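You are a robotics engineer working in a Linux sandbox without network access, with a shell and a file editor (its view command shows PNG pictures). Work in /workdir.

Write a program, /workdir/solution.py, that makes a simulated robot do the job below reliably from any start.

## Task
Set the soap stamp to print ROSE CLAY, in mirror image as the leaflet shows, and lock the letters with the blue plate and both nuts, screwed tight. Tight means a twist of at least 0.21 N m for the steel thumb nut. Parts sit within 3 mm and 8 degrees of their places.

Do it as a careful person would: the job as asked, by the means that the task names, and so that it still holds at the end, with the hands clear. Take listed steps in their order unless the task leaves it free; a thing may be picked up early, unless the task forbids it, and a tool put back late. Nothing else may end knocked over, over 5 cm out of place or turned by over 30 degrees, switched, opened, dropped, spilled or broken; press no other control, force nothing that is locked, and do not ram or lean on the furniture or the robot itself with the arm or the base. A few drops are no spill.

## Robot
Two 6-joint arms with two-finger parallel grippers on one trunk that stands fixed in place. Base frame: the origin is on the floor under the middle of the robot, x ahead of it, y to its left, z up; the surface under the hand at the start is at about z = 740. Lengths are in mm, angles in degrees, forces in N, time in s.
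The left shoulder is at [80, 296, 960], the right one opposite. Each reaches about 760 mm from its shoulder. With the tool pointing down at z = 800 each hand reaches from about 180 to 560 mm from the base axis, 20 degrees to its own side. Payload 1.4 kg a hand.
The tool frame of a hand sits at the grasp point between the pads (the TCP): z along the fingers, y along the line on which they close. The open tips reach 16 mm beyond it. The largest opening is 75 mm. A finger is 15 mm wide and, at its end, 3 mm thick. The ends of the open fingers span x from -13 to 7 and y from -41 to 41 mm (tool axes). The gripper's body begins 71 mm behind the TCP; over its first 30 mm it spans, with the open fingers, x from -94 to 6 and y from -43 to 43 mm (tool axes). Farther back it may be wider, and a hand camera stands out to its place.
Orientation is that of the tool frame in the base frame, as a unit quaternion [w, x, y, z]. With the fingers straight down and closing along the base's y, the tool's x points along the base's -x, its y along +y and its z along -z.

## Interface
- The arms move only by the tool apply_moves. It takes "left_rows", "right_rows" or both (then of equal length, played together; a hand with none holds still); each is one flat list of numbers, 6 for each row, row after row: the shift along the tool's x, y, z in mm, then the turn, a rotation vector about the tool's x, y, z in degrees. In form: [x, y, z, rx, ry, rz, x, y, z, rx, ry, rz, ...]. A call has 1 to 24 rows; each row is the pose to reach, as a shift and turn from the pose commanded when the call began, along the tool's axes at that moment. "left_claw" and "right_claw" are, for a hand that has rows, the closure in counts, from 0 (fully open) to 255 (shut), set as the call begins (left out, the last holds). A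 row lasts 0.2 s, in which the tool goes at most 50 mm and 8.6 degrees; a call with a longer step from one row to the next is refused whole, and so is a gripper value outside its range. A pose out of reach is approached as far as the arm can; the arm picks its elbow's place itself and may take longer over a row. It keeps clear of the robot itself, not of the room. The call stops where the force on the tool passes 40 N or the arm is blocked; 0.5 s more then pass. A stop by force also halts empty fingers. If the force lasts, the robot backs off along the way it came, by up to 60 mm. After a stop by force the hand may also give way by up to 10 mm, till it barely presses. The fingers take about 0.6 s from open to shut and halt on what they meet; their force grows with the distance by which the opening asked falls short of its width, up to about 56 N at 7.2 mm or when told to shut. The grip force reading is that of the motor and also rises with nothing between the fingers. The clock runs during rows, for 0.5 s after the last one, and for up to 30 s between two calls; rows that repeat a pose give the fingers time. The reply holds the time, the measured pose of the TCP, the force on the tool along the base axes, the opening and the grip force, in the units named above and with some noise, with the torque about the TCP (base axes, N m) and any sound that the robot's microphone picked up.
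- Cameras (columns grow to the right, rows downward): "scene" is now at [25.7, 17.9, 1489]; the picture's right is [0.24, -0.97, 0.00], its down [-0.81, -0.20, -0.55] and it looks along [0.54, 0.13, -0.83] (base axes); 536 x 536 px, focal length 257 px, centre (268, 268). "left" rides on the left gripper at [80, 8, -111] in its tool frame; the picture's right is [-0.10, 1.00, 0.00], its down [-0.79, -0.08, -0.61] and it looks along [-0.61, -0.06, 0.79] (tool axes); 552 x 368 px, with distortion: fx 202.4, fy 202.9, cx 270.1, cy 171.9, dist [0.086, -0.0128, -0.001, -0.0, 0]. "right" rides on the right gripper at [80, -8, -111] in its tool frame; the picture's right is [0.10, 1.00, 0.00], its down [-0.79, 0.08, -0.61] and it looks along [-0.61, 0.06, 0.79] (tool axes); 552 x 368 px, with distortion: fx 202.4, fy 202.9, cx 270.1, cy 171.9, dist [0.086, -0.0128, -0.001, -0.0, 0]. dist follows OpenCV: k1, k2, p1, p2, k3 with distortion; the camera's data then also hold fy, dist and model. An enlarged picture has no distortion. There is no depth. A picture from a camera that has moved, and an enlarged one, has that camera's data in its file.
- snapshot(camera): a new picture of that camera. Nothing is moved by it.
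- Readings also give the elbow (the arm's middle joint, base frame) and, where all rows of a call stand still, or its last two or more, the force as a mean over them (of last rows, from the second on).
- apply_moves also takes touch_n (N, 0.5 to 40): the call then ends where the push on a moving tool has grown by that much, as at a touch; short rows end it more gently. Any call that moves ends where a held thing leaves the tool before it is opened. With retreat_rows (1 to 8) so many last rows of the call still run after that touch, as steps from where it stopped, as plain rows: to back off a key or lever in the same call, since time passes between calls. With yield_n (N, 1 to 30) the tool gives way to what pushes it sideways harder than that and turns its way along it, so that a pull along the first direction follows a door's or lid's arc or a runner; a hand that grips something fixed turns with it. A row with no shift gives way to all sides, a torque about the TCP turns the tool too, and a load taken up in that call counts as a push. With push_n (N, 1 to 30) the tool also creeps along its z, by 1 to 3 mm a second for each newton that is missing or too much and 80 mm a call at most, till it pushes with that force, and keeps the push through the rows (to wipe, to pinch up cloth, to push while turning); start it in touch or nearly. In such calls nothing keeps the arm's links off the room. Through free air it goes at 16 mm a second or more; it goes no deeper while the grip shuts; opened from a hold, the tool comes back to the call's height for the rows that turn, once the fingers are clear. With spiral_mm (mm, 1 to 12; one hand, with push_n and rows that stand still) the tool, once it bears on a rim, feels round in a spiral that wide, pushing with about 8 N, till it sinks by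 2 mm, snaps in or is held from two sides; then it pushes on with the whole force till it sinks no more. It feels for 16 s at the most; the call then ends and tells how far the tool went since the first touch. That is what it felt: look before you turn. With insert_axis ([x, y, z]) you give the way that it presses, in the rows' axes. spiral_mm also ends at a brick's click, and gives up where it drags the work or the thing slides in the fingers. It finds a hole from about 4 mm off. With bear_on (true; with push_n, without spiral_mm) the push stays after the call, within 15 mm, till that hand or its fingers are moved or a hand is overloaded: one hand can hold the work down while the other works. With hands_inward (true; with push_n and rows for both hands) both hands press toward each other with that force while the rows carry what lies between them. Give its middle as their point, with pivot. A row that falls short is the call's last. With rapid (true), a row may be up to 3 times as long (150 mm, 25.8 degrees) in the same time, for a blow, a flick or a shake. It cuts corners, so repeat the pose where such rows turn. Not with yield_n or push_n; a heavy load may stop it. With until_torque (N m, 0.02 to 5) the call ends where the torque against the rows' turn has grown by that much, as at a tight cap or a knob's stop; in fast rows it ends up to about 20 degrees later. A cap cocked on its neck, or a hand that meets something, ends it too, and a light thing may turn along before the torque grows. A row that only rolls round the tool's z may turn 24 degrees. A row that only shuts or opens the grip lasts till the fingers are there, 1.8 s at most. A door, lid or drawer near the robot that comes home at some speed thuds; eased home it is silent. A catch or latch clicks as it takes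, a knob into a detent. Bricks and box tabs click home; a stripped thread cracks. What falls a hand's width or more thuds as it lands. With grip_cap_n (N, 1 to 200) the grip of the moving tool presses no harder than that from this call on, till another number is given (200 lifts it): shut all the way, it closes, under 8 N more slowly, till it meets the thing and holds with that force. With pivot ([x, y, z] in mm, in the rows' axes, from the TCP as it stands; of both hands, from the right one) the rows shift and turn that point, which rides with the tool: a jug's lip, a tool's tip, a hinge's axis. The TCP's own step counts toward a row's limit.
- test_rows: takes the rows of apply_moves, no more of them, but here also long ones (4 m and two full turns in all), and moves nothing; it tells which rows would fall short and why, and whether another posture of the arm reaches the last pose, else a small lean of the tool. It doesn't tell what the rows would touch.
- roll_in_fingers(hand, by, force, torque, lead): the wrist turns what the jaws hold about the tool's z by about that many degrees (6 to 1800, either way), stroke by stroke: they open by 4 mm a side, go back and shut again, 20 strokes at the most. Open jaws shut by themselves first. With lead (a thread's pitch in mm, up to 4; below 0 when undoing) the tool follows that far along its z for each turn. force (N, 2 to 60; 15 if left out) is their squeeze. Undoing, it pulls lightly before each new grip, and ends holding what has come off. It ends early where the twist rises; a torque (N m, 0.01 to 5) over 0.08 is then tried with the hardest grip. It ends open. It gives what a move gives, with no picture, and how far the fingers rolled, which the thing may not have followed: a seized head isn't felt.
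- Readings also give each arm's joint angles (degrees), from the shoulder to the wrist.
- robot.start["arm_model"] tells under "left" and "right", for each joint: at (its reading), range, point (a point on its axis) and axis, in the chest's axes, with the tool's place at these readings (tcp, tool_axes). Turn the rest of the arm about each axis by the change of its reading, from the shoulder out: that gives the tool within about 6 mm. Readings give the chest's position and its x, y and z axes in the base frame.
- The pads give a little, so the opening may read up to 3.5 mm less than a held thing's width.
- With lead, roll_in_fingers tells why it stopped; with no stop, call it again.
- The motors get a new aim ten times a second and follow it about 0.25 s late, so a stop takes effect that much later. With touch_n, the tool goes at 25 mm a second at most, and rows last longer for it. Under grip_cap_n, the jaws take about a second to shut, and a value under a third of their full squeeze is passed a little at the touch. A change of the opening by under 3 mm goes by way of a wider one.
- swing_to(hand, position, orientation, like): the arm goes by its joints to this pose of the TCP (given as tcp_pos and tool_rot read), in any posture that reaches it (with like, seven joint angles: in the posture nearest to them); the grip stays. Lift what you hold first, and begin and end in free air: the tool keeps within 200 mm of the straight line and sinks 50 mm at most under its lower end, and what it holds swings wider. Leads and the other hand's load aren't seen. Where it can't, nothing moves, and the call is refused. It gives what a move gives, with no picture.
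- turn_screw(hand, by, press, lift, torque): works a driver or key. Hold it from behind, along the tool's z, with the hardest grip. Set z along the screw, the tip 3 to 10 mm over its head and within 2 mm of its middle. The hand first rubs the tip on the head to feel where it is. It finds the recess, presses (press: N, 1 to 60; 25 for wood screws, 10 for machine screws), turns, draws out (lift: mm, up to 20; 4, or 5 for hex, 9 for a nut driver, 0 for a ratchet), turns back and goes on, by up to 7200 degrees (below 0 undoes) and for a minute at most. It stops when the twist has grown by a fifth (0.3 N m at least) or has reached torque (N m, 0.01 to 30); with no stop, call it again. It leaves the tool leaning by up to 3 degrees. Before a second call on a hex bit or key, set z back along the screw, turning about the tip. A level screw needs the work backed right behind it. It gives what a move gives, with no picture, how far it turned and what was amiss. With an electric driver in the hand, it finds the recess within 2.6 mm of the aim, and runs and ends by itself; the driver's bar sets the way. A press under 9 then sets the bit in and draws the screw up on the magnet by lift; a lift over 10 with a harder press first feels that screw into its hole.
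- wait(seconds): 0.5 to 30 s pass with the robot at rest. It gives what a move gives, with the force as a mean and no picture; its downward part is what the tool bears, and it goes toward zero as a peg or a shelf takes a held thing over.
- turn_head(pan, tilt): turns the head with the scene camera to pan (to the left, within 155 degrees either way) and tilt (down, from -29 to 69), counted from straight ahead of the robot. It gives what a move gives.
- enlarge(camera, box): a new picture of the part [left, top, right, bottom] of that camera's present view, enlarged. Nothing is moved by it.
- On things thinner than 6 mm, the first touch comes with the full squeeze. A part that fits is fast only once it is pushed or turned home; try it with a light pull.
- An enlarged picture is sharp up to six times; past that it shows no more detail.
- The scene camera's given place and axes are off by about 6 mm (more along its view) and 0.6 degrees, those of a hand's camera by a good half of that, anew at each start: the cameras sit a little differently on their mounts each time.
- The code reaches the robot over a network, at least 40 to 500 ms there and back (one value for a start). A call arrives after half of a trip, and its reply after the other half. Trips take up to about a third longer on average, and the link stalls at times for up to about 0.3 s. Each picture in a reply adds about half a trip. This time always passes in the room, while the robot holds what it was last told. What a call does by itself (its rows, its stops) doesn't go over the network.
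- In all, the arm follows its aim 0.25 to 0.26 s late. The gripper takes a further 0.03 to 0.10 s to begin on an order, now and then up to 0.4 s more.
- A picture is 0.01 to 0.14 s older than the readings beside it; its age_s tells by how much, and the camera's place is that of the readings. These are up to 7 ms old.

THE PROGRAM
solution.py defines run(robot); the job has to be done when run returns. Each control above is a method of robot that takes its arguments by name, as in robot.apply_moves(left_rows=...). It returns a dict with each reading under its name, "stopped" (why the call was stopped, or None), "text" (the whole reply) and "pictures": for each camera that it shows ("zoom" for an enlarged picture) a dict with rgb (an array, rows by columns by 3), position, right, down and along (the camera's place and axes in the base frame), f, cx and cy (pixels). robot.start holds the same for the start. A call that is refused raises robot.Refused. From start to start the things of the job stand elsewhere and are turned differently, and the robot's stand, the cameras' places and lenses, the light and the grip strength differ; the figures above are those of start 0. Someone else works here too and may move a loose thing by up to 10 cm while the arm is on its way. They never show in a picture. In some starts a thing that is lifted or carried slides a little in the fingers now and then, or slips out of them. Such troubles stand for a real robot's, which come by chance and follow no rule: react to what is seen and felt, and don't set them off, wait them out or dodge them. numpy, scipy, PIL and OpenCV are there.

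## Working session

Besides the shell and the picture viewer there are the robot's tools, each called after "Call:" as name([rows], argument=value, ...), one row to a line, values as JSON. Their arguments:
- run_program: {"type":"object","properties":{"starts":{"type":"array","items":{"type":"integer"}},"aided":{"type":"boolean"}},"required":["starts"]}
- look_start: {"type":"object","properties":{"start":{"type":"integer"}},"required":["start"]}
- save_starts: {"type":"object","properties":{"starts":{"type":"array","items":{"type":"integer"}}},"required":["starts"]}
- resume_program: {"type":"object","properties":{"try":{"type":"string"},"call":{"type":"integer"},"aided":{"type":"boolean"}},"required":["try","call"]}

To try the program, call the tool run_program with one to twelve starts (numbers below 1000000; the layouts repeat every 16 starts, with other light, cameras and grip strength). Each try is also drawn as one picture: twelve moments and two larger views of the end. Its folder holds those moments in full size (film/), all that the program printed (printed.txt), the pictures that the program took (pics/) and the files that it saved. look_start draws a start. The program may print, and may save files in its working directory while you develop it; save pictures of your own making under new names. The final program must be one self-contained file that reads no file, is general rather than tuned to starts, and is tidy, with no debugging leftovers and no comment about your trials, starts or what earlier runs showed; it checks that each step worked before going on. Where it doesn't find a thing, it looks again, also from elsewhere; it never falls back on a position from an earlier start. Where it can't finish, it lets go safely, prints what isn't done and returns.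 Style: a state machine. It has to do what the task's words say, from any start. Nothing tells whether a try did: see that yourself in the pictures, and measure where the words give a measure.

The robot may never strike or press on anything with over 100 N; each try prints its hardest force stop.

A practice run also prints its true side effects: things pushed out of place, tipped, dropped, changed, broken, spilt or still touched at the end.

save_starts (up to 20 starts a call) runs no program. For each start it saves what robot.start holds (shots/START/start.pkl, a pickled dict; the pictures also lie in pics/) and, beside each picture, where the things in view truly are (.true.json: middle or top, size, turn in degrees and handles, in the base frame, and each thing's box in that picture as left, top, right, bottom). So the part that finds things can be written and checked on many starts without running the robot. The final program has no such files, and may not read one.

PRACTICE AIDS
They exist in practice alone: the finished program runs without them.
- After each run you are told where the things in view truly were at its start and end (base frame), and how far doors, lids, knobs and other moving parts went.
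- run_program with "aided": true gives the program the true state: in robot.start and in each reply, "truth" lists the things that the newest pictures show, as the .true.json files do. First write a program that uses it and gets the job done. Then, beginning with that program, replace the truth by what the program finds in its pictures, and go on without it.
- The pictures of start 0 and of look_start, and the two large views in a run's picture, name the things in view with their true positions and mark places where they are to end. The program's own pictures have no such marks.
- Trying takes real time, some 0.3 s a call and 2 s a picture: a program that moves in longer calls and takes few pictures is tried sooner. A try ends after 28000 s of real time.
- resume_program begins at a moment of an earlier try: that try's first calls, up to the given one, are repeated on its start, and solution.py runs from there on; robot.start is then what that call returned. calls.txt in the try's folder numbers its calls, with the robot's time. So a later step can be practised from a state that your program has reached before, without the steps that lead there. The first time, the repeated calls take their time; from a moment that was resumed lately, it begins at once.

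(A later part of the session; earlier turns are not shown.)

Call:
run_program(starts=[0], aided=true)

```text
start 0: the program ran to its end; ended at 5 s after 12 calls; force stops 0; side effects: none; picture: runs/002_start0/film.png
truly, at the start (base frame, mm): stamp holder middle [565.0, 152.0, 759.0], turned 90.0 degrees; letter r block middle [550.0, 373.0, 755.0], turned -109.0 degrees; letter o block middle [680.0, 208.0, 755.0], turned 131.0 degrees; letter s block middle [631.0, 174.0, 755.0], turned 50.0 degrees; letter e block middle [510.0, 340.0, 755.0], turned -8.0 degrees; letter c block middle [556.0, 308.0, 755.0], turned 47.0 degrees; letter l block middle [383.0, 390.0, 755.0], turned -76.0 degrees; letter a block middle [409.0, 178.0, 755.0], turned 66.0 degrees; letter y block middle [665.0, 18.0, 755.0], turned -50.0 degrees; keeper plate middle [517.0, -99.0, 759.0], turned -124.0 degrees; steel thumb nut middle [420.0, 128.0, 749.0], turned -55.0 degrees; steel thumb nut middle [450.0, 45.0, 749.0], turned -165.0 degrees; letter k block middle [468.0, 395.0, 755.0], turned -90.0 degrees; plate rest middle [517.0, -99.0, 748.0], turned -124.0 degrees; letter t block middle [598.0, 395.0, 755.0], turned -90.0 degrees
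truly, at the end (base frame, mm): stamp holder middle [565.0, 152.0, 759.0], turned 90.0 degrees; letter r block middle [550.0, 373.0, 755.0], turned -109.0 degrees; letter o block middle [680.0, 208.0, 755.0], turned 131.0 degrees; letter s block middle [631.0, 174.0, 755.0], turned 50.0 degrees; letter e block middle [510.0, 340.0, 755.0], turned -8.0 degrees; letter c block middle [556.0, 308.0, 755.0], turned 47.0 degrees; letter l block middle [383.0, 390.0, 755.0], turned -76.0 degrees; letter a block middle [409.0, 178.0, 755.0], turned 66.0 degrees; letter y block middle [665.0, 18.0, 755.0], turned -50.0 degrees; keeper plate middle [517.0, -99.0, 759.0], turned -124.0 degrees; steel thumb nut middle [420.0, 128.0, 749.0], turned -55.0 degrees; steel thumb nut middle [450.0, 45.0, 749.0], turned -165.0 degrees; letter k block middle [468.0, 395.0, 755.0], turned -90.0 degrees; letter t block middle [598.0, 395.0, 755.0], turned -90.0 degrees
ht_tool_rot', 'right_ft_force', 'right_wrist_torque', 'right_opening', 'right_grip_force', 'right_joint angles', 'right_elbow', 'chest position', 'chest axes', 'head pan, tilt', 'truth', 'pictures']
clock: 3.1
left_tcp_pos: [251.0, 481.9, 959.1]
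left_tool_rot: [-0.002, 0.002, 1.0, 0.006]
left_ft_force: [0.8, 1.0, -0.2]
left_wrist_torque: [0.09, 0.03, -0.01]
left_opening: 75.0
left_grip_force: 0.0
left_joint angles: [-37.4, 5.4, 0.0, 103.7, 70.7, 90.6, -37.6]
left_elbow: [96.1, 326.9, 1222.9]
right_tcp_pos: [251.5, -483.4, 959.2]
right_tool_rot: [0.0, 0.0, 1.0, -0.01]
right_ft_force: [6.0, -2.3, 1.6]
right_wrist_torque: [-0.11, -0.01, -0.13]
right_opening: 75.0
right_grip_force: 0.0
right_joint angles: [-37.4, 5.4, 0.0, 103.6, 70.4, 90.8, -37.4]
right_elbow: [95.0, -327.0, 1223.1]
chest position: [-0.0, 0.1, 959.9]
chest axes: [[1.0, -0.0001, 0.0], [0.0001, 1.0, 0.0], [0.0, 0.0, 1.0]]
head pan, tilt: [14.0, 56.3]
taken ['stopped', 'text', 'taken', 'truth', 'pictures']
3.97 times; it has an f, cx and cy of its own {'position': array([  25.7,   17.9, 1489. ]), 'right': array([ 0.2421, -0.9702,  0.    ]), 'down': array([-0.8076, -0.2015, -0.5543]), 'along': array([ 0.5378,  0.1342, -0.8323]), 'f': 1019.1, 'cx': 190.6, 'cy': 617.4, 'age_s': 0.045, 'rgb': (536, 536, 3)}
8.25 times; it has an f, cx and cy of its own {'position': array([  25.7,   17.9, 1489. ]), 'right': array([ 0.2422, -0.9702,  0.    ]), 'down': array([-0.8076, -0.2016, -0.5543]), 'along': array([ 0.5378,  0.1342, -0.8323]), 'f': 2116.7, 'cx': 354.6, 'cy': 1138.0, 'age_s': 0.031, 'rgb': (536, 536, 3)}
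8.25 times; it has an f, cx and cy of its own {'position': array([  25.7,   17.9, 1489. ]), 'right': array([ 0.2422, -0.9702,  0.    ]), 'down': array([-0.8075, -0.2016, -0.5543]), 'along': array([ 0.5378,  0.1342, -0.8323]), 'f': 2116.7, 'cx': -140.2, 'cy': 1096.7, 'age_s': 0.051, 'rgb': (536, 536, 3)}
8.25 times; it has an f, cx and cy of its own {'position': array([  25.7,   17.9, 1489. ]), 'right': array([ 0.2422, -0.9702,  0.    ]), 'down': array([-0.8075, -0.2016, -0.5543]), 'along': array([ 0.5378,  0.1342, -0.8323]), 'f': 2116.7, 'cx': 395.8, 'cy': 808.1, 'age_s': 0.037, 'rgb': (536, 536, 3)}
8.25 times; it has an f, cx and cy of its own {'position': array([  25.7,   17.9, 1489. ]), 'right': array([ 0.2422, -0.9702,  0.    ]), 'down': array([-0.8075, -0.2016, -0.5543]), 'along': array([ 0.5378,  0.1342, -0.8323]), 'f': 2116.7, 'cx': -57.7, 'cy': 766.9, 'age_s': 0.024, 'rgb': (536, 536, 3)}
```

```bash
cd /workdir; ls -R runs/002_start0 | head -60; cat runs/002_start0/calls.txt; head -c 1500 runs/002_start0/printed.txt
```

```text
runs/002_start0:
calls.txt
film
film.png
pics
printed.txt
solution.py

runs/002_start0/film:
00_0s.png
01_0s.png
02_0s.png
03_3s.png
04_3s.png
05_3s.png
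06_3s.png
07_3s.png
08_3s.png
09_5s.png
10_5s.png
11_5s.png

runs/002_start0/pics:
000_left.json
000_left.png
000_right.json
000_right.png
000_scene.json
000_scene.png
003_scene.json
003_scene.png
004_zoom.json
004_zoom.png
005_zoom.json
005_zoom.png
006_zoom.json
006_zoom.png
007_zoom.json
007_zoom.png
008_zoom.json
008_zoom.png
009_zoom.json
009_zoom.png
010_zoom.json
010_zoom.png
011_zoom.json
011_zoom.png
012_zoom.json
012_zoom.png
1 1.4 s swing_to
2 3.1 s swing_to
3 3.3 s snapshot
4 3.5 s enlarge
5 3.7 s enlarge
6 4.0 s enlarge
7 4.2 s enlarge
8 4.4 s enlarge
9 4.6 s enlarge
10 4.8 s enlarge
11 5.0 s enlarge
12 5.3 s enlarge
['Refused', 'start']
clock: 1.4
left_tcp_pos: [251.5, 482.2, 959.3]
left_tool_rot: [-0.001, 0.001, 1.0, 0.006]
left_ft_force: [1.3, -0.3, 1.4]
left_wrist_torque: [0.06, 0.04, 0.05]
left_opening: 75.0
left_grip_force: 0.0
left_joint angles: [-37.4, 5.4, 0.0, 103.6, 70.6, 90.6, -37.5]
left_elbow: [96.1, 326.9, 1222.9]
right_tcp_pos: [266.7, -55.8, 962.7]
right_tool_rot: [-0.001, -0.002, 1.0, -0.002]
right_ft_force: [0.4, 0.3, 0.3]
right_wrist_torque: [-0.04, -0.01, 0.01]
right_opening: 75.0
right_grip_force: 0.1
right_joint angles: [44.3, 17.4, 0.0, 88.5, 74.4, 90.1, 44.1]
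right_elbow: [131.2, -230.9, 1211.8]
chest position: [-0.0, 0.1, 959.9]
chest axes: [[1.0, 0.0001, 0.0], [-0.0001, 1.0, 0.0], [0.0, 0.0, 1.0]]
head pan, tilt: [14.0, 56.3] ['stopped', 'text', 'clock', 'left_tcp_pos', 'left_tool_rot', 'left_ft_force', 'left_wrist_torque', 'left_opening', 'left_grip_force', 'left_joint angles', 'left_elbow', 'right_tcp_pos', 'right_tool_rot', 'right_ft_force', 'right_wrist_torque', 'right_opening', 'right_grip_force', 'right_joint angles', 'right_elbow', 'chest position', 'chest axes', 'head pan, tilt', 'truth', 'pictures']
clock: 3.1
left_tcp_pos: [251.0, 481.9, 959.1]
left_tool_rot: [-0.002, 0.002, 1.0, 0.006]
left_ft_force: [0.8, 1.0, -0.2]
left_wrist_torque: [0.09, 0.03, -0.01]
left_opening: 75.0
left_grip_force: 0.0
left_joint angles: [-37.4, 5.4, 0.0, 103.7, 70.7, 90.6, -37.6]
left_elbow: [96.1, 326.9, 1222.9]
right_tcp_pos: [251.5, -483.4, 959.2]
right_tool_rot: [0.0, 0.
```

```bash
cd /workdir; mkdir -p dev; cat > dev/mont.py <<'EOF'
import sys
from PIL import Image, ImageDraw
def mont(files,out,cols=3,w=None):
    ims=[Image.open(f).convert('RGB') for f in files]
    if w: ims=[i.resize((w,int(i.height*w/i.width)),Image.LANCZOS) for i in ims]
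    W=max(i.width for i in ims);H=max(i.height for i in ims)
    rows=(len(ims)+cols-1)//cols
    M=Image.new('RGB',(W*cols,H*rows))
    for k,i in enumerate(ims):
        ImageDraw.Draw(i).text((2,2),files[k].split('/')[-1],fill=(255,0,255))
        M.paste(i,((k%cols)*W,(k//cols)*H))
    M.save(out)
if __name__=='__main__':
    mont(sys.argv[4:],sys.argv[1],int(sys.argv[2]),int(sys.argv[3]) or None)
EOF
python3 dev/mont.py /tmp/a.png 2 0 runs/002_start0/pics/00[5678]_zoom.png; python3 dev/mont.py /tmp/b.png 2 0 runs/002_start0/pics/0{09,10,11,12}_zoom.png
```

```text
(no output)
```

View /tmp/a.png

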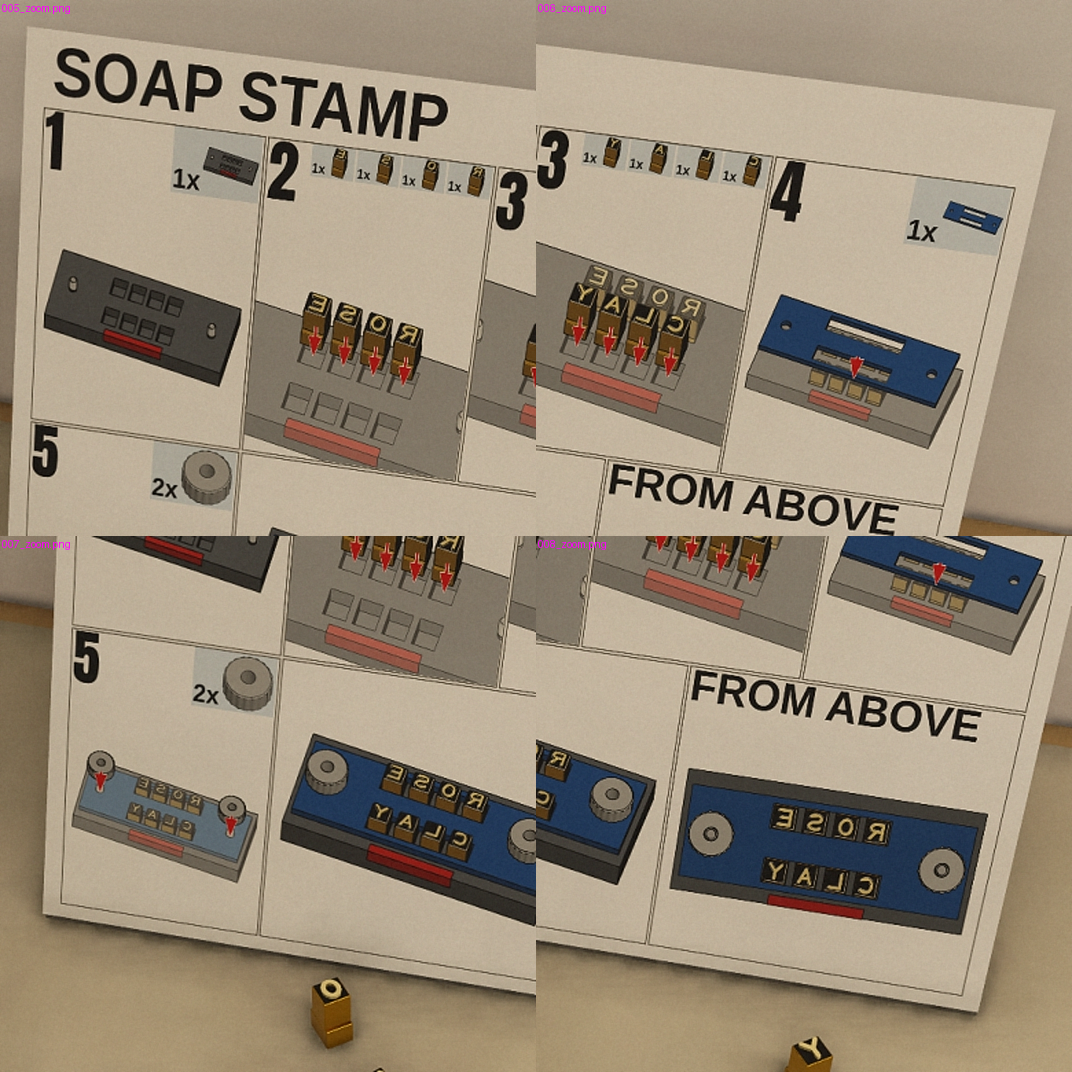

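View /tmp/b.png

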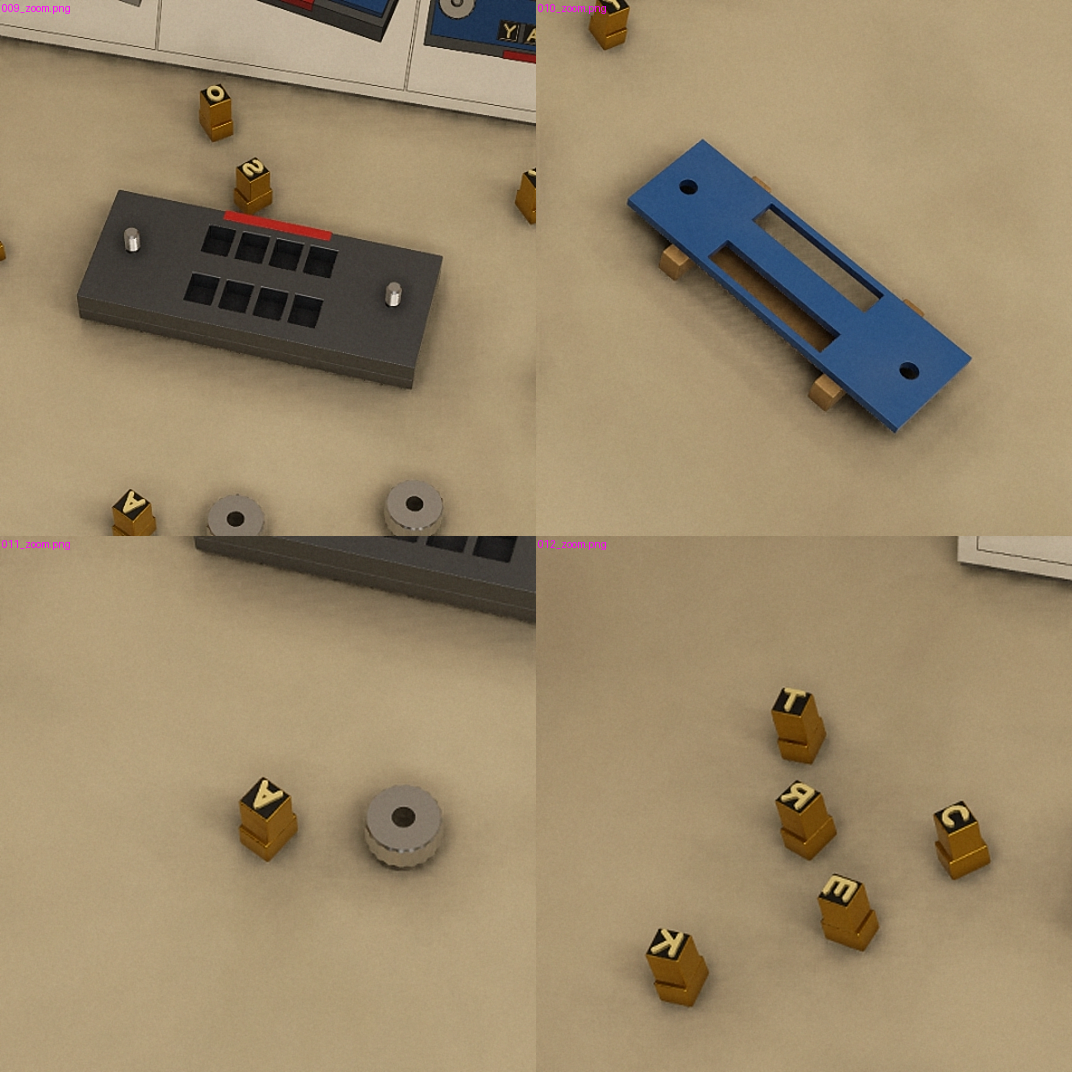

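```bash
cd /workdir; cat > dev/kin.py <<'EOF'
import numpy as np, pickle
from scipy.spatial.transform import Rotation as Rot
def fk(m,q,frames=False):
    T=np.eye(4); out=[]
    for i in range(7):
        a=np.array(m['axis'][i]); 
        if np.linalg.norm(a)<.5: continue
        p=np.array(m['point'][i]); R=Rot.from_rotvec(a/np.linalg.norm(a)*np.radians(q[i]-m['at'][i])).as_matrix()
        out.append((T[:3,:3]@p+T[:3,3],T[:3,:3]@a))
        S=np.eye(4);S[:3,:3]=R;S[:3,3]=p-R@p;T=T@S
    P=np.eye(4);P[:3,:3]=np.array(m['tool_axes']).T;P[:3,3]=m['tcp']
    return (T@P,out) if frames else T@P
if __name__=='__main__':
    np.set_printoptions(precision=3,suppress=True)
    for st in (0,5):
      s=pickle.load(open(f'/workdir/shots/{st}/start.pkl','rb'))
      for h in ('left','right'):
        m=s['arm_model'][h]
        T,fr=fk(m,[0,0,0,90,90,90,0],True)
        print(h,T)
        for p,a in fr: print('  ',p,a)
EOF
python3 dev/kin.py
cat > solution.py <<'EOF'
import numpy as np, pickle, time
from scipy.spatial.transform import Rotation as Rot
LOG=[]
def q2R(q): return Rot.from_quat([q[1],q[2],q[3],q[0]]).as_matrix()
def R2q(R):
    q=Rot.from_matrix(R).as_quat(); return [float(q[3]),float(q[0]),float(q[1]),float(q[2])]
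def down(yaw,tilt=0):
    return Rot.from_euler('z',yaw,degrees=True).as_matrix()@np.diag([-1.,1,-1])@Rot.from_euler('y',tilt,degrees=True).as_matrix()
def run(robot):
    def call(name,**k):
        t=time.time(); r=getattr(robot,name)(**k); LOG.append((name,k,r))
        print(len(LOG),name,k if name!='apply_moves' else '', round(time.time()-t,2), r.get('clock'), r.get('left_tcp_pos'), r.get('left_tool_rot'),r.get('left_opening'), r['stopped'], list(r.get('pictures',{})))
        return r
    call('swing_to',hand='right',position=[250,-480,960],orientation=[0,0,1,0])
    for pos,yaw in (([540,152,850],0),([565,152,820],0),([565,152,820],-90),([565,152,820],60)):
        try: call('swing_to',hand='left',position=pos,orientation=R2q(down(yaw)))
        except robot.Refused as e:
            print('refused',e); continue
        call('snapshot',camera='left')
        call('enlarge',camera='left',box=[270-138,172-92,270+138,172+92])
        call('enlarge',camera='left',box=[270-90,172-90,270+90,172+30])
    call('swing_to',hand='left',position=[409,178,810],orientation=R2q(down(0)))
    r=call('apply_moves',left_rows=[0,0,0,0,0,0]*4,left_claw=150); print(r['text'])
    call('enlarge',camera='left',box=[270-90,172-90,270+90,172+30])
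    r=call('apply_moves',left_rows=[0,0,0,0,0,0]*4,left_claw=255); print(r['text'])
    call('enlarge',camera='left',box=[270-90,172-60,270+90,172+60])
    r=call('test_rows',left_rows=[-300,0,0,0,0,0]); print(r)
    pickle.dump(LOG,open('log.pkl','wb'))
EOF
```

```text
left [[ -1.     -0.      0.    280.985]
 [  0.      1.      0.    299.985]
 [ -0.      0.     -1.     83.667]
 [  0.      0.      0.      1.   ]]
   [ 60.  300.  -40.9] [ 0.  0. -1.]
   [ 79.946 300.014   0.   ] [0. 1. 0.]
   [ 79.967 300.002 264.032] [ 0.  1. -0.]
   [324.946 299.927 324.068] [ 0.  1. -0.]
   [364.482 299.936 250.029] [ 1. -0.  0.]
   [324.995 300.008 214.767] [-0. -0.  1.]
right [[  -1.      -0.      -0.     281.042]
 [  -0.       1.       0.    -300.005]
 [   0.       0.      -1.      83.662]
 [   0.       0.       0.       1.   ]]
   [  60.  -300.   -40.9] [0. 0. 1.]
   [  80.012 -299.947    0.   ] [-0.  1.  0.]
   [  79.991 -299.967  264.006] [-0.  1.  0.]
   [ 325.038 -299.946  323.936] [-0.  1.  0.]
   [ 364.59  -299.99   249.959] [-1. -0.  0.]
   [ 325.029 -299.991  214.635] [-0.  0. -1.]
left [[ -1.      0.      0.    280.993]
 [  0.      1.      0.    299.996]
 [ -0.      0.     -1.     83.713]
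 [  0.      0.      0.      1.   ]]
   [ 60.  300.  -40.9] [ 0.  0. -1.]
   [ 80.042 299.951   0.   ] [0. 1. 0.]
   [ 79.976 300.014 264.035] [0. 1. 0.]
   [324.966 299.97  324.039] [0. 1. 0.]
   [364.443 299.963 250.042] [ 1. -0.  0.]
   [324.967 299.996 214.736] [-0. -0.  1.]
right [[  -1.      -0.      -0.     281.029]
 [  -0.       1.      -0.    -300.034]
 [   0.      -0.      -1.      83.719]
 [   0.       0.       0.       1.   ]]
   [  60.  -300.   -40.9] [0. 0. 1.]
   [  79.949 -299.994    0.   ] [-0.  1.  0.]
   [  79.993 -300.023  263.979] [-0.  1.  0.]
   [ 325.004 -300.012  323.961] [-0.  1.  0.]
   [ 364.496 -299.957  249.981] [-1. -0.  0.]
   [ 325.008 -299.98   214.66 ] [-0. -0. -1.]
```

Call:
run_program(starts=[0], aided=true)

```text
start 0: the program ran to its end; ended at 8 s after 11 calls; force stops 0; side effects: none; picture: runs/003_start0/film.png
truly, at the start (base frame, mm): stamp holder middle [565.0, 152.0, 759.0], turned 90.0 degrees; letter r block middle [550.0, 373.0, 755.0], turned -109.0 degrees; letter o block middle [680.0, 208.0, 755.0], turned 131.0 degrees; letter s block middle [631.0, 174.0, 755.0], turned 50.0 degrees; letter e block middle [510.0, 340.0, 755.0], turned -8.0 degrees; letter c block middle [556.0, 308.0, 755.0], turned 47.0 degrees; letter l block middle [383.0, 390.0, 755.0], turned -76.0 degrees; letter a block middle [409.0, 178.0, 755.0], turned 66.0 degrees; letter y block middle [665.0, 18.0, 755.0], turned -50.0 degrees; keeper plate middle [517.0, -99.0, 759.0], turned -124.0 degrees; steel thumb nut middle [420.0, 128.0, 749.0], turned -55.0 degrees; steel thumb nut middle [450.0, 45.0, 749.0], turned -165.0 degrees; letter k block middle [468.0, 395.0, 755.0], turned -90.0 degrees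; plate rest middle [517.0, -99.0, 748.0], turned -124.0 degrees; letter t block middle [598.0, 395.0, 755.0], turned -90.0 degrees
truly, at the end (base frame, mm): stamp holder middle [565.0, 152.0, 759.0], turned 90.0 degrees; letter r block middle [550.0, 373.0, 755.0], turned -109.0 degrees; letter o block middle [680.0, 208.0, 755.0], turned 131.0 degrees; letter s block middle [631.0, 174.0, 755.0], turned 50.0 degrees; letter e block middle [510.0, 340.0, 755.0], turned -8.0 degrees; letter c block middle [556.0, 308.0, 755.0], turned 47.0 degrees; letter l block middle [383.0, 390.0, 755.0], turned -76.0 degrees; letter a block middle [409.0, 178.0, 755.0], turned 66.0 degrees; letter y block middle [665.0, 18.0, 755.0], turned -50.0 degrees; keeper plate middle [517.0, -99.0, 759.0], turned -124.0 degrees; steel thumb nut middle [420.0, 128.0, 749.0], turned -55.0 degrees; steel thumb nut middle [450.0, 45.0, 749.0], turned -165.0 degrees; letter k block middle [468.0, 395.0, 755.0], turned -90.0 degrees; plate rest middle [517.0, -99.0, 748.0], turned -124.0 degrees; soap stamp leaflet middle [818.0, 159.0, 873.0], turned -88.0 degrees
and would fall short': 'row 1 (row 1: joint 4 at its end (1 is at the shoulder); short by 178.0 mm and 0.0 degrees; no clear posture reaches the last pose from here)', 'truth': [{'name': 'stamp holder', 'centre': [565.0, 152.0, 759.0], 'size': [184.0, 76.0, 37.0], 'yaw': 90.0, 'tilt': 0, 'foot_top_z': [740.0, 777.0]}, {'name': 'letter r block', 'centre': [550.0, 373.0, 755.0], 'size': [14.0, 18.0, 31.0], 'yaw': -109.0, 'tilt': 0, 'foot_top_z': [740.0, 771.0]}, {'name': 'letter o block', 'centre': [680.0, 208.0, 755.0], 'size': [14.0, 18.0, 31.0], 'yaw': 131.0, 'tilt': 0, 'foot_top_z': [740.0, 771.0]}, {'name': 'letter s block',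 'centre': [631.0, 174.0, 755.0], 'size': [14.0, 18.0, 31.0], 'yaw': 50.0, 'tilt': 0, 'foot_top_z': [740.0, 771.0]}, {'name': 'letter e block', 'centre': [510.0, 340.0, 755.0], 'size': [14.0, 18.0, 31.0], 'yaw': -8.0, 'tilt': 0, 'foot_top_z': [740.0, 771.0]}, {'name': 'letter c block', 'centre': [556.0, 308.0, 755.0], 'size': [14.0, 18.0, 31.0], 'yaw': 47.0, 'tilt': 0, 'foot_top_z': [740.0, 771.0]}, {'name': 'letter l block', 'centre': [383.0, 390.0, 755.0], 'size': [14.0, 18.0, 31.0], 'yaw': -76.0, 'tilt': 0, 'foot_top_z': [740.0, 771.0]}, {'name': 'letter a block', 'centre': [409.0, 178.0, 755.0], 'size': [14.0, 18.0, 31.0], 'yaw': 66.0, 'tilt': 0, 'foot_top_z': [740.0, 771.0]}, {'name': 'letter y block', 'centre': [665.0, 18.0, 755.0], 'size': [14.0, 18.0, 31.0], 'yaw': -50.0, 'tilt': 0, 'foot_top_z': [740.0, 771.0]}, {'name': 'keeper plate', 'centre': [517.0, -99.0, 759.0], 'size': [176.0, 58.0, 6.0], 'yaw': -124.0, 'tilt': 0, 'foot_top_z': [756.0, 762.0]}, {'name': 'steel thumb nut', 'centre': [420.0, 128.0, 749.0], 'size': [29.0, 29.0, 18.0], 'yaw': -55.0, 'tilt': 0, 'foot_top_z': [740.0, 758.0]}, {'name': 'steel thumb nut', 'centre': [450.0, 45.0, 749.0], 'size': [29.0, 29.0, 18.0], 'yaw': -165.0, 'tilt': 0, 'foot_top_z': [740.0, 758.0]}, {'name': 'letter k block', 'centre': [468.0, 395.0, 755.0], 'size': [14.0, 18.0, 31.0], 'yaw': -90.0, 'tilt': 0, 'foot_top_z': [740.0, 771.0]}, {'name': 'letter t block', 'centre': [598.0, 395.0, 755.0], 'size': [14.0, 18.0, 31.0], 'yaw': -90.0, 'tilt': 0, 'foot_top_z': [740.0, 771.0]}, {'name': 'plate rest', 'centre': [517.0, -99.0, 748.0], 'size': [112.0, 72.0, 16.0], 'yaw': -124.0, 'tilt': 0, 'foot_top_z': [740.0, 756.0]}, {'name': 'soap stamp leaflet', 'centre': [818.0, 159.0, 873.0], 'size': [420.0, 193.0, 265.0], 'yaw': -88.0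, 'tilt': 0, 'foot_top_z': [740.0, 1005.0]}], 'pictures': {}}
```

```bash
cd /workdir; cut -c1-330 runs/003_start0/printed.txt | grep -v '^right\|^chest\|^head'; ls runs/003_start0 runs/003_start0/pics | grep -v json
```

```text
1 swing_to {'hand': 'right', 'position': [250, -480, 960], 'orientation': [0, 0, 1, 0]} 1.8 1.7 [311.3, 243.0, 963.1] [0.001, -0.002, 1.0, -0.003] 75.0 None []
refused it found no way there; nothing moved
refused it found no way there; nothing moved
refused it found no way there; nothing moved
refused it found no way there; nothing moved
2 swing_to {'hand': 'left', 'position': [409, 178, 810], 'orientation': [0.0, 0.0, 1.0, 0.0]} 1.45 3.5 [407.9, 178.2, 810.0] [-0.001, 0.0, 1.0, -0.002] 75.0 None []
3 apply_moves  2.51 5.4 [409.4, 177.4, 810.9] [0.002, -0.002, 1.0, -0.001] 31.4 None []
clock: 5.4
left_tcp_pos: [409.4, 177.4, 810.9]
left_tool_rot: [0.002, -0.002, 1.0, -0.001]
left_ft_force: [0.7, -0.5, 1.1]
left_mean force: [1.33, -0.1, 0.3]
left_wrist_torque: [-0.02, 0.05, 0.0]
left_opening: 31.4
left_grip_force: 0.1
left_joint angles: [17.3, 39.0, 0.0, 91.7, 49.1, 90.0, 17.4]
left_elbow: [237.9, 245.0, 1164.7]
left joints allow a turn about the tool's z of: [140.0, -100.0]
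4 enlarge {'camera': 'left', 'box': [180, 82, 360, 202]} 2.83 None None None None None ['zoom']
5 apply_moves  2.44 7.2 [409.8, 178.1, 810.4] [0.003, -0.002, 1.0, -0.001] 0.0 None []
clock: 7.2
left_tcp_pos: [409.8, 178.1, 810.4]
left_tool_rot: [0.003, -0.002, 1.0, -0.001]
left_ft_force: [0.2, -0.1, 0.2]
left_mean force: [1.36, -0.53, 0.14]
left_wrist_torque: [0.0, 0.02, 0.03]
left_opening: 0.0
left_grip_force: 40.6
left_joint angles: [17.2, 39.0, 0.0, 91.7, 49.0, 90.0, 17.4]
left_elbow: [237.9, 245.0, 1164.7]
left joints allow a turn about the tool's z of: [140.0, -100.0]
6 enlarge {'camera': 'left', 'box': [180, 112, 360, 232]} 1.36 None None None None None ['zoom']
7 test_rows {'left_rows': [-300, 0, 0, 0, 0, 0]} 0.43 None None None None None []
{'stopped': None, 'text': 'left hand would fall short: row 1 (row 1: joint 4 at its end (1 is at the shoulder); short by 178.0 mm and 0.0 degrees; no clear posture reaches the last pose from here)', 'left hand would fall short': 'row 1 (row 1: joint 4 at its end (1 is at the shoulder); short by 178.0 mm and 0.0 degrees; no clear
runs/003_start0:
calls.txt
film
film.png
log.pkl
pics
printed.txt
solution.py

runs/003_start0/pics:
000_left.png
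000_right.png
000_scene.png
009_zoom.png
011_zoom.png
```

```bash
cd /workdir; cat >> dev/kin.py <<'EOF'

SIDE={'left':1.,'right':-1.}
LIM=np.array([[-148,173],[-88,118],[2,175],[-88,88],[2,178],[-118,118.]])
def ik(hand,p,R):
    s=SIDE[hand]
    w=np.array(p)-166.3*R[:,2]-44*R[:,0]-[60,300*s,960]
    az=np.arctan2(w[1],w[0]); er=np.array([np.cos(az),np.sin(az),0]); et=np.array([-np.sin(az),np.cos(az),0])
    z=R[:,2]; lat=np.arcsin(np.clip(z@et,-1,1)); pitch=np.arctan2(-z[2],z@er)
    r=w@er-74*np.cos(pitch)-20; h=w[2]+74*np.sin(pitch)
    a,b=264.,np.hypot(245,60); D=np.hypot(r,h)
    if D>a+b: return None
    q2=np.arctan2(r,h)-np.arccos(np.clip((a*a+D*D-b*b)/(2*a*D),-1,1))
    q3=np.pi-np.arccos(np.clip((a*a+b*b-D*D)/(2*a*b),-1,1))+np.arctan2(60,245)
    q4=pitch-q2-q3+np.pi/2
    x0=-(er*np.sin(pitch)+np.array([0,0,1])*np.cos(pitch)); y0=np.cross(z,x0)
    roll=np.arctan2(R[:,0]@y0,R[:,0]@x0)
    return np.degrees([-s*az,q2,q3,q4,np.pi/2+s*lat,-s*roll])
EOF
cat > /tmp/t.py <<'EOF'
import sys; sys.path.insert(0,'/workdir/dev')
from kin import *
np.set_printoptions(precision=2,suppress=True)
s=pickle.load(open('/workdir/shots/0/start.pkl','rb'))
rng=np.random.default_rng(0)
for h in ('left','right'):
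  for k in range(2):
    q=np.array([20,40,0,80,40,80,30])+rng.normal(0,15,7);q[2]=0
    T=fk(s['arm_model'][h],q); print(q,ik(h,T[:3,3]+[0,0,960],T[:3,:3]))
def tool(yaw,out):
    return Rot.from_euler('y',-out,degrees=True).as_matrix()@Rot.from_euler('z',yaw,degrees=True).as_matrix()@np.diag([-1.,1,-1])
for z in (765,800,850):
  for yaw in (0,45,90,110):
    row=[]
    for out in (0,10,20,30,40,50,60):
        best=[r for r in range(100,800,2) if (q:=ik('left',[60+r,300,z],tool(yaw,out))) is not None and (q>LIM[:,0]).all() and (q<LIM[:,1]).all() and q[2]>28]
        row.append((best[0],best[-1]) if best else None)
    print(z,yaw,row)
EOF
python3 /tmp/t.py; python3 dev/mont.py /tmp/a.png 2 0 runs/003_start0/pics/0{09,11}_zoom.png
```

```text
[21.89 38.02  0.   81.57 31.96 85.42 49.56] [21.89 38.03 81.55 31.96 85.43 49.56]
[34.21 29.44  0.   70.65 40.62 45.12 26.72] [34.22 29.45 70.64 40.61 45.13 26.73]
[ 1.31 29.02  0.   75.26 46.17 95.64 28.07] [ 1.31 29.03 75.25 46.18 95.63 28.06]
[40.5  30.02  0.   93.55 41.41 68.85 16.17] [40.5  30.03 93.55 41.42 68.84 16.17]
765 0 [(100, 486), (100, 528), (134, 570), (180, 612), (224, 652), (262, 688), (308, 716)]
765 45 [(100, 498), (100, 540), (142, 582), (190, 622), (232, 660), (264, 694), (100, 720)]
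765 90 [(100, 528), (126, 570), (172, 610), (216, 650), (252, 684), (274, 712), (100, 732)]
765 110 [(100, 542), (144, 584), (190, 626), (232, 662), (262, 696), (100, 720), (100, 738)]
800 0 [(100, 480), (100, 522), (100, 566), (150, 608), (208, 650), (256, 686), (292, 718)]
800 45 [(100, 492), (100, 534), (102, 578), (164, 620), (220, 660), (264, 694), (294, 722)]
800 90 [(100, 524), (100, 566), (142, 608), (200, 648), (248, 684), (282, 714), (100, 736)]
800 110 [(100, 538), (104, 580), (166, 622), (220, 662), (264, 696), (292, 724), (100, 742)]
850 0 [(100, 470), (100, 512), (100, 556), (100, 600), (112, 642), (210, 682), (278, 716)]
850 45 [(100, 482), (100, 524), (100, 568), (100, 610), (100, 652), (100, 690), (100, 722)]
850 90 [(100, 512), (100, 556), (100, 598), (100, 640), (100, 678), (100, 712), (100, 738)]
850 110 [(100, 528), (100, 570), (100, 614), (100, 654), (100, 692), (100, 722), (100, 746)]
```

View /tmp/a.png

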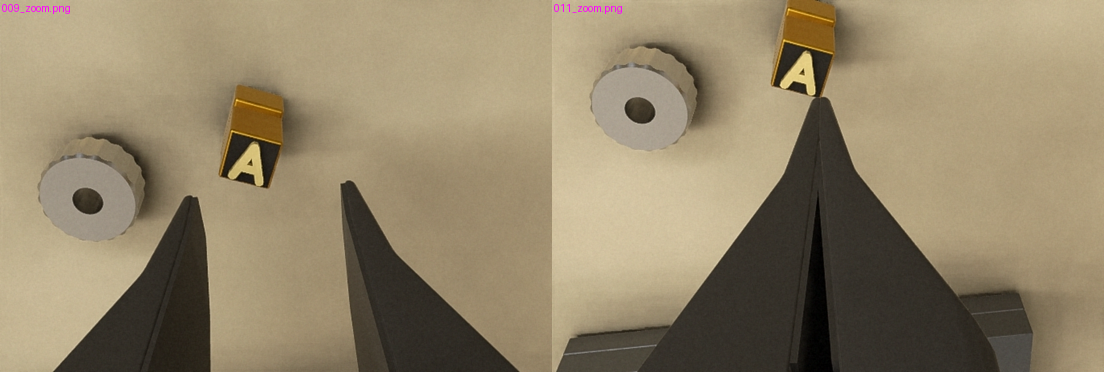

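```bash
cd /workdir; cat > dev/base.py <<'EOF'
import numpy as np, pickle, time
from scipy.spatial.transform import Rotation as Rot
LOG=[]
def q2R(q): return Rot.from_quat([q[1],q[2],q[3],q[0]]).as_matrix()
def R2q(R):
    q=Rot.from_matrix(R).as_quat(); return [float(q[3]),float(q[0]),float(q[1]),float(q[2])]
def down(yaw,tilt=0):
    return Rot.from_euler('z',yaw,degrees=True).as_matrix()@np.diag([-1.,1,-1])@Rot.from_euler('y',tilt,degrees=True).as_matrix()
class B:
    def __init__(s,robot):
        s.robot=robot; s.r=robot.start; s.cmd={h:s.pose(h) for h in ('left','right')}
    def pose(s,h): return np.array(s.r[h+'_tcp_pos']),q2R(s.r[h+'_tool_rot'])
    def call(s,name,**k):
        r=getattr(s.robot,name)(**k); LOG.append((name,k,r))
        if 'clock' in r: s.r=r
        return r
    def rep(s,h,tag=''):
        p,R=s.pose(h); pc,Rc=s.cmd[h]; r=s.r
        print(len(LOG),tag,r['clock'],'pos',p,'err',np.round(p-pc,1),np.round(Rot.from_matrix(R@Rc.T).as_rotvec(degrees=True),2),'F',r.get(h+'_mean force',r[h+'_ft_force']),'T',r[h+'_wrist_torque'],'open',r[h+'_opening'],r[h+'_grip_force'],r['stopped'])
    def swing(s,h,p,R):
        s.call('swing_to',hand=h,position=[float(x) for x in p],orientation=R2q(R)); s.cmd[h]=(np.array(p,float),R); s.rep(h,'swing')
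    def move(s,h,p,R=None,step=35,hold=0,claw=None,**k):
        pc,Rc=s.cmd[h]; R=Rc if R is None else R
        d=Rc.T@(np.array(p)-pc); w=Rot.from_matrix(Rc.T@R).as_rotvec(degrees=True)
        n=int(max(1,np.ceil(np.linalg.norm(d)/step),np.ceil(np.linalg.norm(w)/8)))
        rows=[]
        for i in list(range(1,n+1))+[n]*hold: rows+=[float(x) for x in np.r_[d,w]*i/n]
        if claw is not None: k[h+'_claw']=int(claw)
        r=s.call('apply_moves',**{h+'_rows':rows},**k); s.cmd[h]=(np.array(p,float),R); s.rep(h,'move'); return r
    def zoom(s,cam,u,v,w):
        h=w if cam=='scene' else w*2/3
        return s.call('enlarge',camera=cam,box=[int(u-w),int(v-h),int(u+w),int(v+h)])
    def done(s):
        pickle.dump(LOG,open('log.pkl','wb')); print('.'*2500)
def proj(p, X):
    d=np.array(X,float)-p['position']
    return p['cx']+p['f']*d@p['right']/(d@p['along']), p['cy']+p['f']*d@p['down']/(d@p['along'])
EOF
cat > dev/exp.py <<'EOF'
def run(robot):
    b=B(robot)
    b.swing('right',[250,-480,960],down(0))
    b.swing('left',[250,480,960],down(0))
    p=b.call('snapshot',camera='scene')['pictures']['scene']
    u,v=proj(p,[360,149,760]); b.zoom('scene',u,v,36)
    b.swing('left',[360,149,860],down(72))
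    for pos,yaw in (([360,149,830],72),([360,149,800],72),([360,149,830],-18),([360,149,800],-18),([360,149,830],-108),([360,149,800],-108)):
        b.move('left',pos,down(yaw),hold=3)
        b.zoom('left',270,150,138)
        b.zoom('left',270,140,69)
    c=np.array([360,149,800.])
    for d in ([1,0,0],[2,0,0],[3,0,0],[2,0,0],[1,0,0],[0,0,0],[0,1,0],[0,2,0],[0,3,0],[0,2,0],[0,1,0],[0,0,0]):
        b.move('left',c+d,hold=1); b.zoom('left',270,140,69)
    b.done()
EOF
cat dev/base.py dev/exp.py > solution.py
```

```text
(no output)
```

Call:
run_program(starts=[1], aided=true)

```text
start 1: the program ran to its end; ended at 33 s after 47 calls; force stops 0; side effects: none; picture: runs/004_start1/film.png
truly, at the start (base frame, mm): stamp holder middle [360.0, 149.0, 759.0], turned 162.0 degrees; letter r block middle [666.0, 161.0, 755.0], turned -1.0 degrees; letter o block middle [571.0, 173.0, 755.0], turned 37.0 degrees; letter s block middle [533.0, 85.0, 755.0], turned -53.0 degrees; letter e block middle [547.0, 352.0, 755.0], turned -78.0 degrees; letter c block middle [491.0, 158.0, 755.0], turned -85.0 degrees; letter l block middle [618.0, 52.0, 755.0], turned -103.0 degrees; letter a block middle [491.0, 21.0, 755.0], turned -171.0 degrees; letter y block middle [591.0, 131.0, 755.0], turned -169.0 degrees; keeper plate middle [489.0, -146.0, 759.0], turned -113.0 degrees; steel thumb nut middle [626.0, 10.0, 749.0], turned -102.0 degrees; steel thumb nut middle [645.0, -84.0, 749.0], turned 116.0 degrees; plate rest middle [489.0, -146.0, 748.0], turned -113.0 degrees; letter k block middle [468.0, 345.0, 755.0], turned -90.0 degrees; letter t block middle [598.0, 345.0, 755.0], turned -90.0 degrees
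truly, at the end (base frame, mm): stamp holder middle [360.0, 149.0, 759.0], turned 162.0 degrees; letter r block middle [666.0, 161.0, 755.0], turned -1.0 degrees; letter o block middle [571.0, 173.0, 755.0], turned 37.0 degrees; letter s block middle [533.0, 85.0, 755.0], turned -53.0 degrees; letter e block middle [547.0, 352.0, 755.0], turned -78.0 degrees; letter c block middle [491.0, 158.0, 755.0], turned -85.0 degrees; letter l block middle [618.0, 52.0, 755.0], turned -103.0 degrees; letter a block middle [491.0, 21.0, 755.0], turned -171.0 degrees; letter y block middle [591.0, 131.0, 755.0], turned -169.0 degrees; keeper plate middle [489.0, -146.0, 759.0], turned -113.0 degrees; steel thumb nut middle [626.0, 10.0, 749.0], turned -102.0 degrees; steel thumb nut middle [645.0, -84.0, 749.0], turned 116.0 degrees; letter k block middle [468.0, 345.0, 755.0], turned -90.0 degrees; plate rest middle [489.0, -146.0, 748.0], turned -113.0 degrees; soap stamp leaflet middle [810.0, 97.0, 873.0], turned -91.0 degrees
.................................................................................................................................................................................................................................................................................................................................................................................................................................................................................................................................................................................................................................................................................................................................................................................................................................................................................................................................................................................................................................................................................................................................................................................................................................................................................................................................................................................................................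..................................................................................................................................................................................................................................................................................................................................................................................................................................................................................................................................................................................................................................................................................................................................................................................................................................................................................................................................................................................................................................................................................................................................................................................
```

```bash
cd /workdir; cut -c1-200 runs/004_start1/printed.txt | grep -v '^\.\.\.'; python3 dev/mont.py /tmp/a.png 3 0 runs/004_start1/pics/0{07,10,13,16,19,22}_zoom.png runs/004_start1/pics/0{11,17,23}_zoom.png
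```

```text
1 swing 1.6 pos [ 252.  -483.3  959.3] err [ 2.  -3.3 -0.7] [-1.03 -0.34  0.  ] F [6.5, -2.9, 2.1] T [-0.11, -0.05, -0.09] open 75.1 0.1 None
2 swing 3.2 pos [251.4 482.8 959.5] err [ 1.4  2.8 -0.5] [0.46 0.   0.23] F [3.0, 0.7, -0.1] T [0.09, -0.01, 0.01] open 75.1 0.1 None
5 swing 5.1 pos [359.8 147.4 860.8] err [-0.2 -1.6  0.8] [-0.57  0.01 -0.14] F [-5.4, 2.8, -0.1] T [-0.06, -0.06, -0.05] open 75.1 0.1 None
6 move 6.5 pos [360.6 147.7 830.1] err [ 0.6 -1.3  0.1] [-0.48  0.08 -0.14] F [0.03, 0.19, 1.27] T [-0.05, 0.04, 0.02] open 75.1 0.1 None
9 move 8.1 pos [358.2 149.5 801.3] err [-1.8  0.5  1.3] [-0.55  0.17 -0.14] F [1.21, -0.94, 0.54] T [-0.05, 0.03, 0.04] open 75.1 0.1 None
12 move 12.0 pos [359.6 149.2 830.4] err [-0.4  0.2  0.4] [-0.13 -0.1   0.17] F [-1.42, 1.24, -0.86] T [0.02, -0.03, 0.03] open 75.1 0.1 None
15 move 13.6 pos [359.8 148.9 801. ] err [-0.2 -0.1  1. ] [-0.15 -0.21  0.17] F [-0.73, 0.98, 1.21] T [-0.01, 0.02, 0.01] open 75.1 0.0 None
18 move 17.4 pos [359.7 150.4 829. ] err [-0.3  1.4 -1. ] [0.21 0.29 0.5 ] F [2.88, -1.18, -1.12] T [-0.04, -0.04, 0.02] open 75.1 0.1 None
21 move 19.1 pos [358.7 149.8 801.8] err [-1.3  0.8  1.8] [-0.03 -0.16  0.02] F [0.5, 0.29, 1.21] T [0.04, -0.01, 0.03] open 75.1 0.1 None
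24 move 20.4 pos [359.7 150.1 801.5] err [-1.3  1.1  1.5] [ 0.07 -0.09  0.02] F [-1.2, 1.0, 1.5] T [-0.01, 0.0, 0.02] open 75.1 0.0 None
26 move 21.5 pos [359.6 149.8 801.6] err [-2.4  0.8  1.6] [ 0.07 -0.09  0.02] F [-1.4, 0.7, 0.6] T [-0.01, -0.02, 0.03] open 75.1 0.0 None
28 move 22.6 pos [361.5 148.8 801. ] err [-1.5 -0.2  1. ] [-0.03 -0.16  0.02] F [-1.8, 1.3, 0.3] T [0.01, 0.02, -0.01] open 75.1 0.1 None
30 move 23.7 pos [361.5 148.8 801. ] err [-0.5 -0.2  1. ] [-0.03 -0.16  0.02] F [-1.6, 0.5, 0.0] T [-0.04, 0.03, 0.02] open 75.1 0.0 None
32 move 24.8 pos [361.2 148.4 800.9] err [ 0.2 -0.6  0.9] [-0.03 -0.16  0.02] F [0.1, -0.8, 0.5] T [0.01, 0.03, -0.04] open 75.1 0.0 None
34 move 25.9 pos [360.2 148.7 800.7] err [ 0.2 -0.3  0.7] [ 0.09  0.07 -0.07] F [0.7, -0.9, -0.9] T [-0.01, 0.01, -0.02] open 75.1 0.1 None
36 move 27.1 pos [359.6 149.7 799.7] err [-0.4 -0.3 -0.3] [0.19 0.13 0.02] F [-0.5, 1.1, 1.3] T [0.03, 0.0, 0.01] open 75.1 0.0 None
38 move 28.2 pos [360.  150.2 799.6] err [ 0.  -0.8 -0.4] [ 0.19  0.13 -0.07] F [-0.3, -1.0, 0.3] T [-0.01, 0.03, 0.03] open 75.1 0.0 None
40 move 29.3 pos [359.3 151.  798.9] err [-0.7 -1.  -1.1] [0.21 0.29 0.02] F [0.4, -0.5, -0.4] T [0.01, 0.01, 0.01] open 75.1 0.0 None
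42 move 30.4 pos [359.3 151.  798.9] err [-0.7  0.  -1.1] [0.21 0.29 0.02] F [1.1, -0.1, -1.3] T [-0.01, 0.0, 0.01] open 75.1 0.1 None
44 move 31.5 pos [358.9 150.5 798.9] err [-1.1  0.5 -1.1] [ 0.21  0.29 -0.14] F [0.0, -0.5, -0.4] T [-0.02, -0.01, 0.0] open 75.1 0.0 None
46 move 32.6 pos [359.2 149.6 799.4] err [-0.8  0.6 -0.6] [ 0.19  0.13 -0.14] F [-0.5, 1.2, -0.4] T [-0.03, -0.01, 0.0] open 75.1 0.0 NoneTraceback (most recent call last):
  File "/workdir/dev/mont.py", line 14, in <module>
    mont(sys.argv[4:],sys.argv[1],int(sys.argv[2]),int(sys.argv[3]) or None)
    ~~~~^^^^^^^^^^^^^^^^^^^^^^^^^^^^^^^^^^^^^^^^^^^^^^^^^^^^^^^^^^^^^^^^^^^^
  File "/workdir/dev/mont.py", line 4, in mont
    ims=[Image.open(f).convert('RGB') for f in files]
         ~~~~~~~~~~^^^
    fp = builtins.open(filename, "rb")
FileNotFoundError: [Errno 2] No such file or directory: 'runs/004_start1/pics/013_zoom.png'
```

View /tmp/a.png

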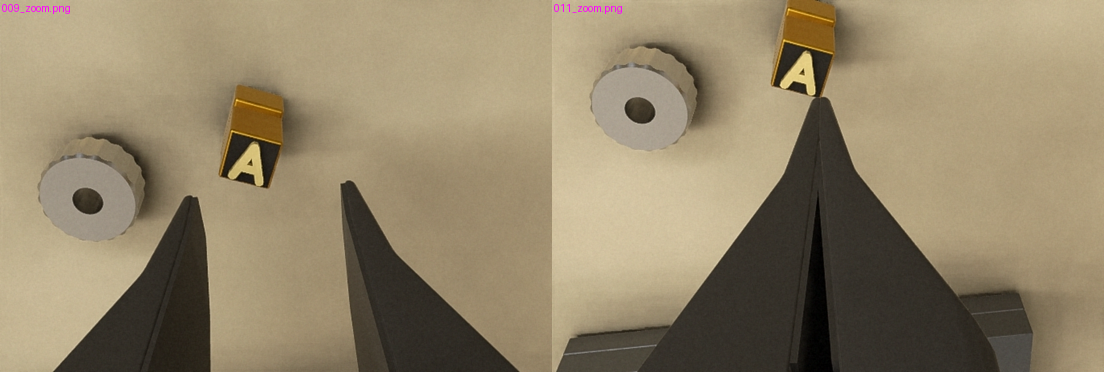

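```bash
cd /workdir; ls runs/004_start1/pics | grep png | tr '\n' ' '; ls -la runs/004_start1/log.pkl; cat > dev/lm.py <<'EOF'
import sys,pickle,glob,numpy as np
from PIL import Image, ImageDraw
def load(run):
    return pickle.load(open(glob.glob(f'/workdir/runs/{run}*/log.pkl')[0],'rb'))
def pic(L,i):
    return list(L[i-1][2]['pictures'].values())[0]
def mont(ims,names,out='/tmp/a.png',cols=3,w=None):
    ims=[Image.fromarray(np.asarray(i).astype(np.uint8)).convert('RGB') for i in ims]
    if w: ims=[i.resize((w,int(i.height*w/i.width)),Image.LANCZOS) for i in ims]
    W=max(i.width for i in ims);H=max(i.height for i in ims)
    cols=min(cols,len(ims));rows=(len(ims)+cols-1)//cols
    M=Image.new('RGB',(W*cols,H*rows))
    for k,i in enumerate(ims):
        ImageDraw.Draw(i).text((2,2),str(names[k]),fill=(255,0,255))
        M.paste(i,((k%cols)*W,(k//cols)*H))
    M.save(out)
if __name__=='__main__':
    L=load(sys.argv[1]); idx=[int(x) for x in sys.argv[4:]]
    mont([pic(L,i)['rgb'] for i in idx],idx,cols=int(sys.argv[2]),w=int(sys.argv[3]) or None)
EOF
python3 dev/lm.py 004 3 0 7 10 13 16 19 22 11 17 23
```

```text
000_left.png 000_right.png 000_scene.png 003_scene.png 004_zoom.png 007_zoom.png 008_zoom.png 010_zoom.png 011_zoom.png 014_zoom.png 015_zoom.png 017_zoom.png 018_zoom.png 021_zoom.png 022_zoom.png 024_zoom.png 025_zoom.png 027_zoom.png 029_zoom.png 032_zoom.png 034_zoom.png 036_zoom.png 038_zoom.png 040_zoom.png 043_zoom.png 045_zoom.png 047_zoom.png 049_zoom.png 051_zoom.png -rw-r--r-- 1 agent agent 16678787 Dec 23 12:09 runs/004_start1/log.pkl
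```

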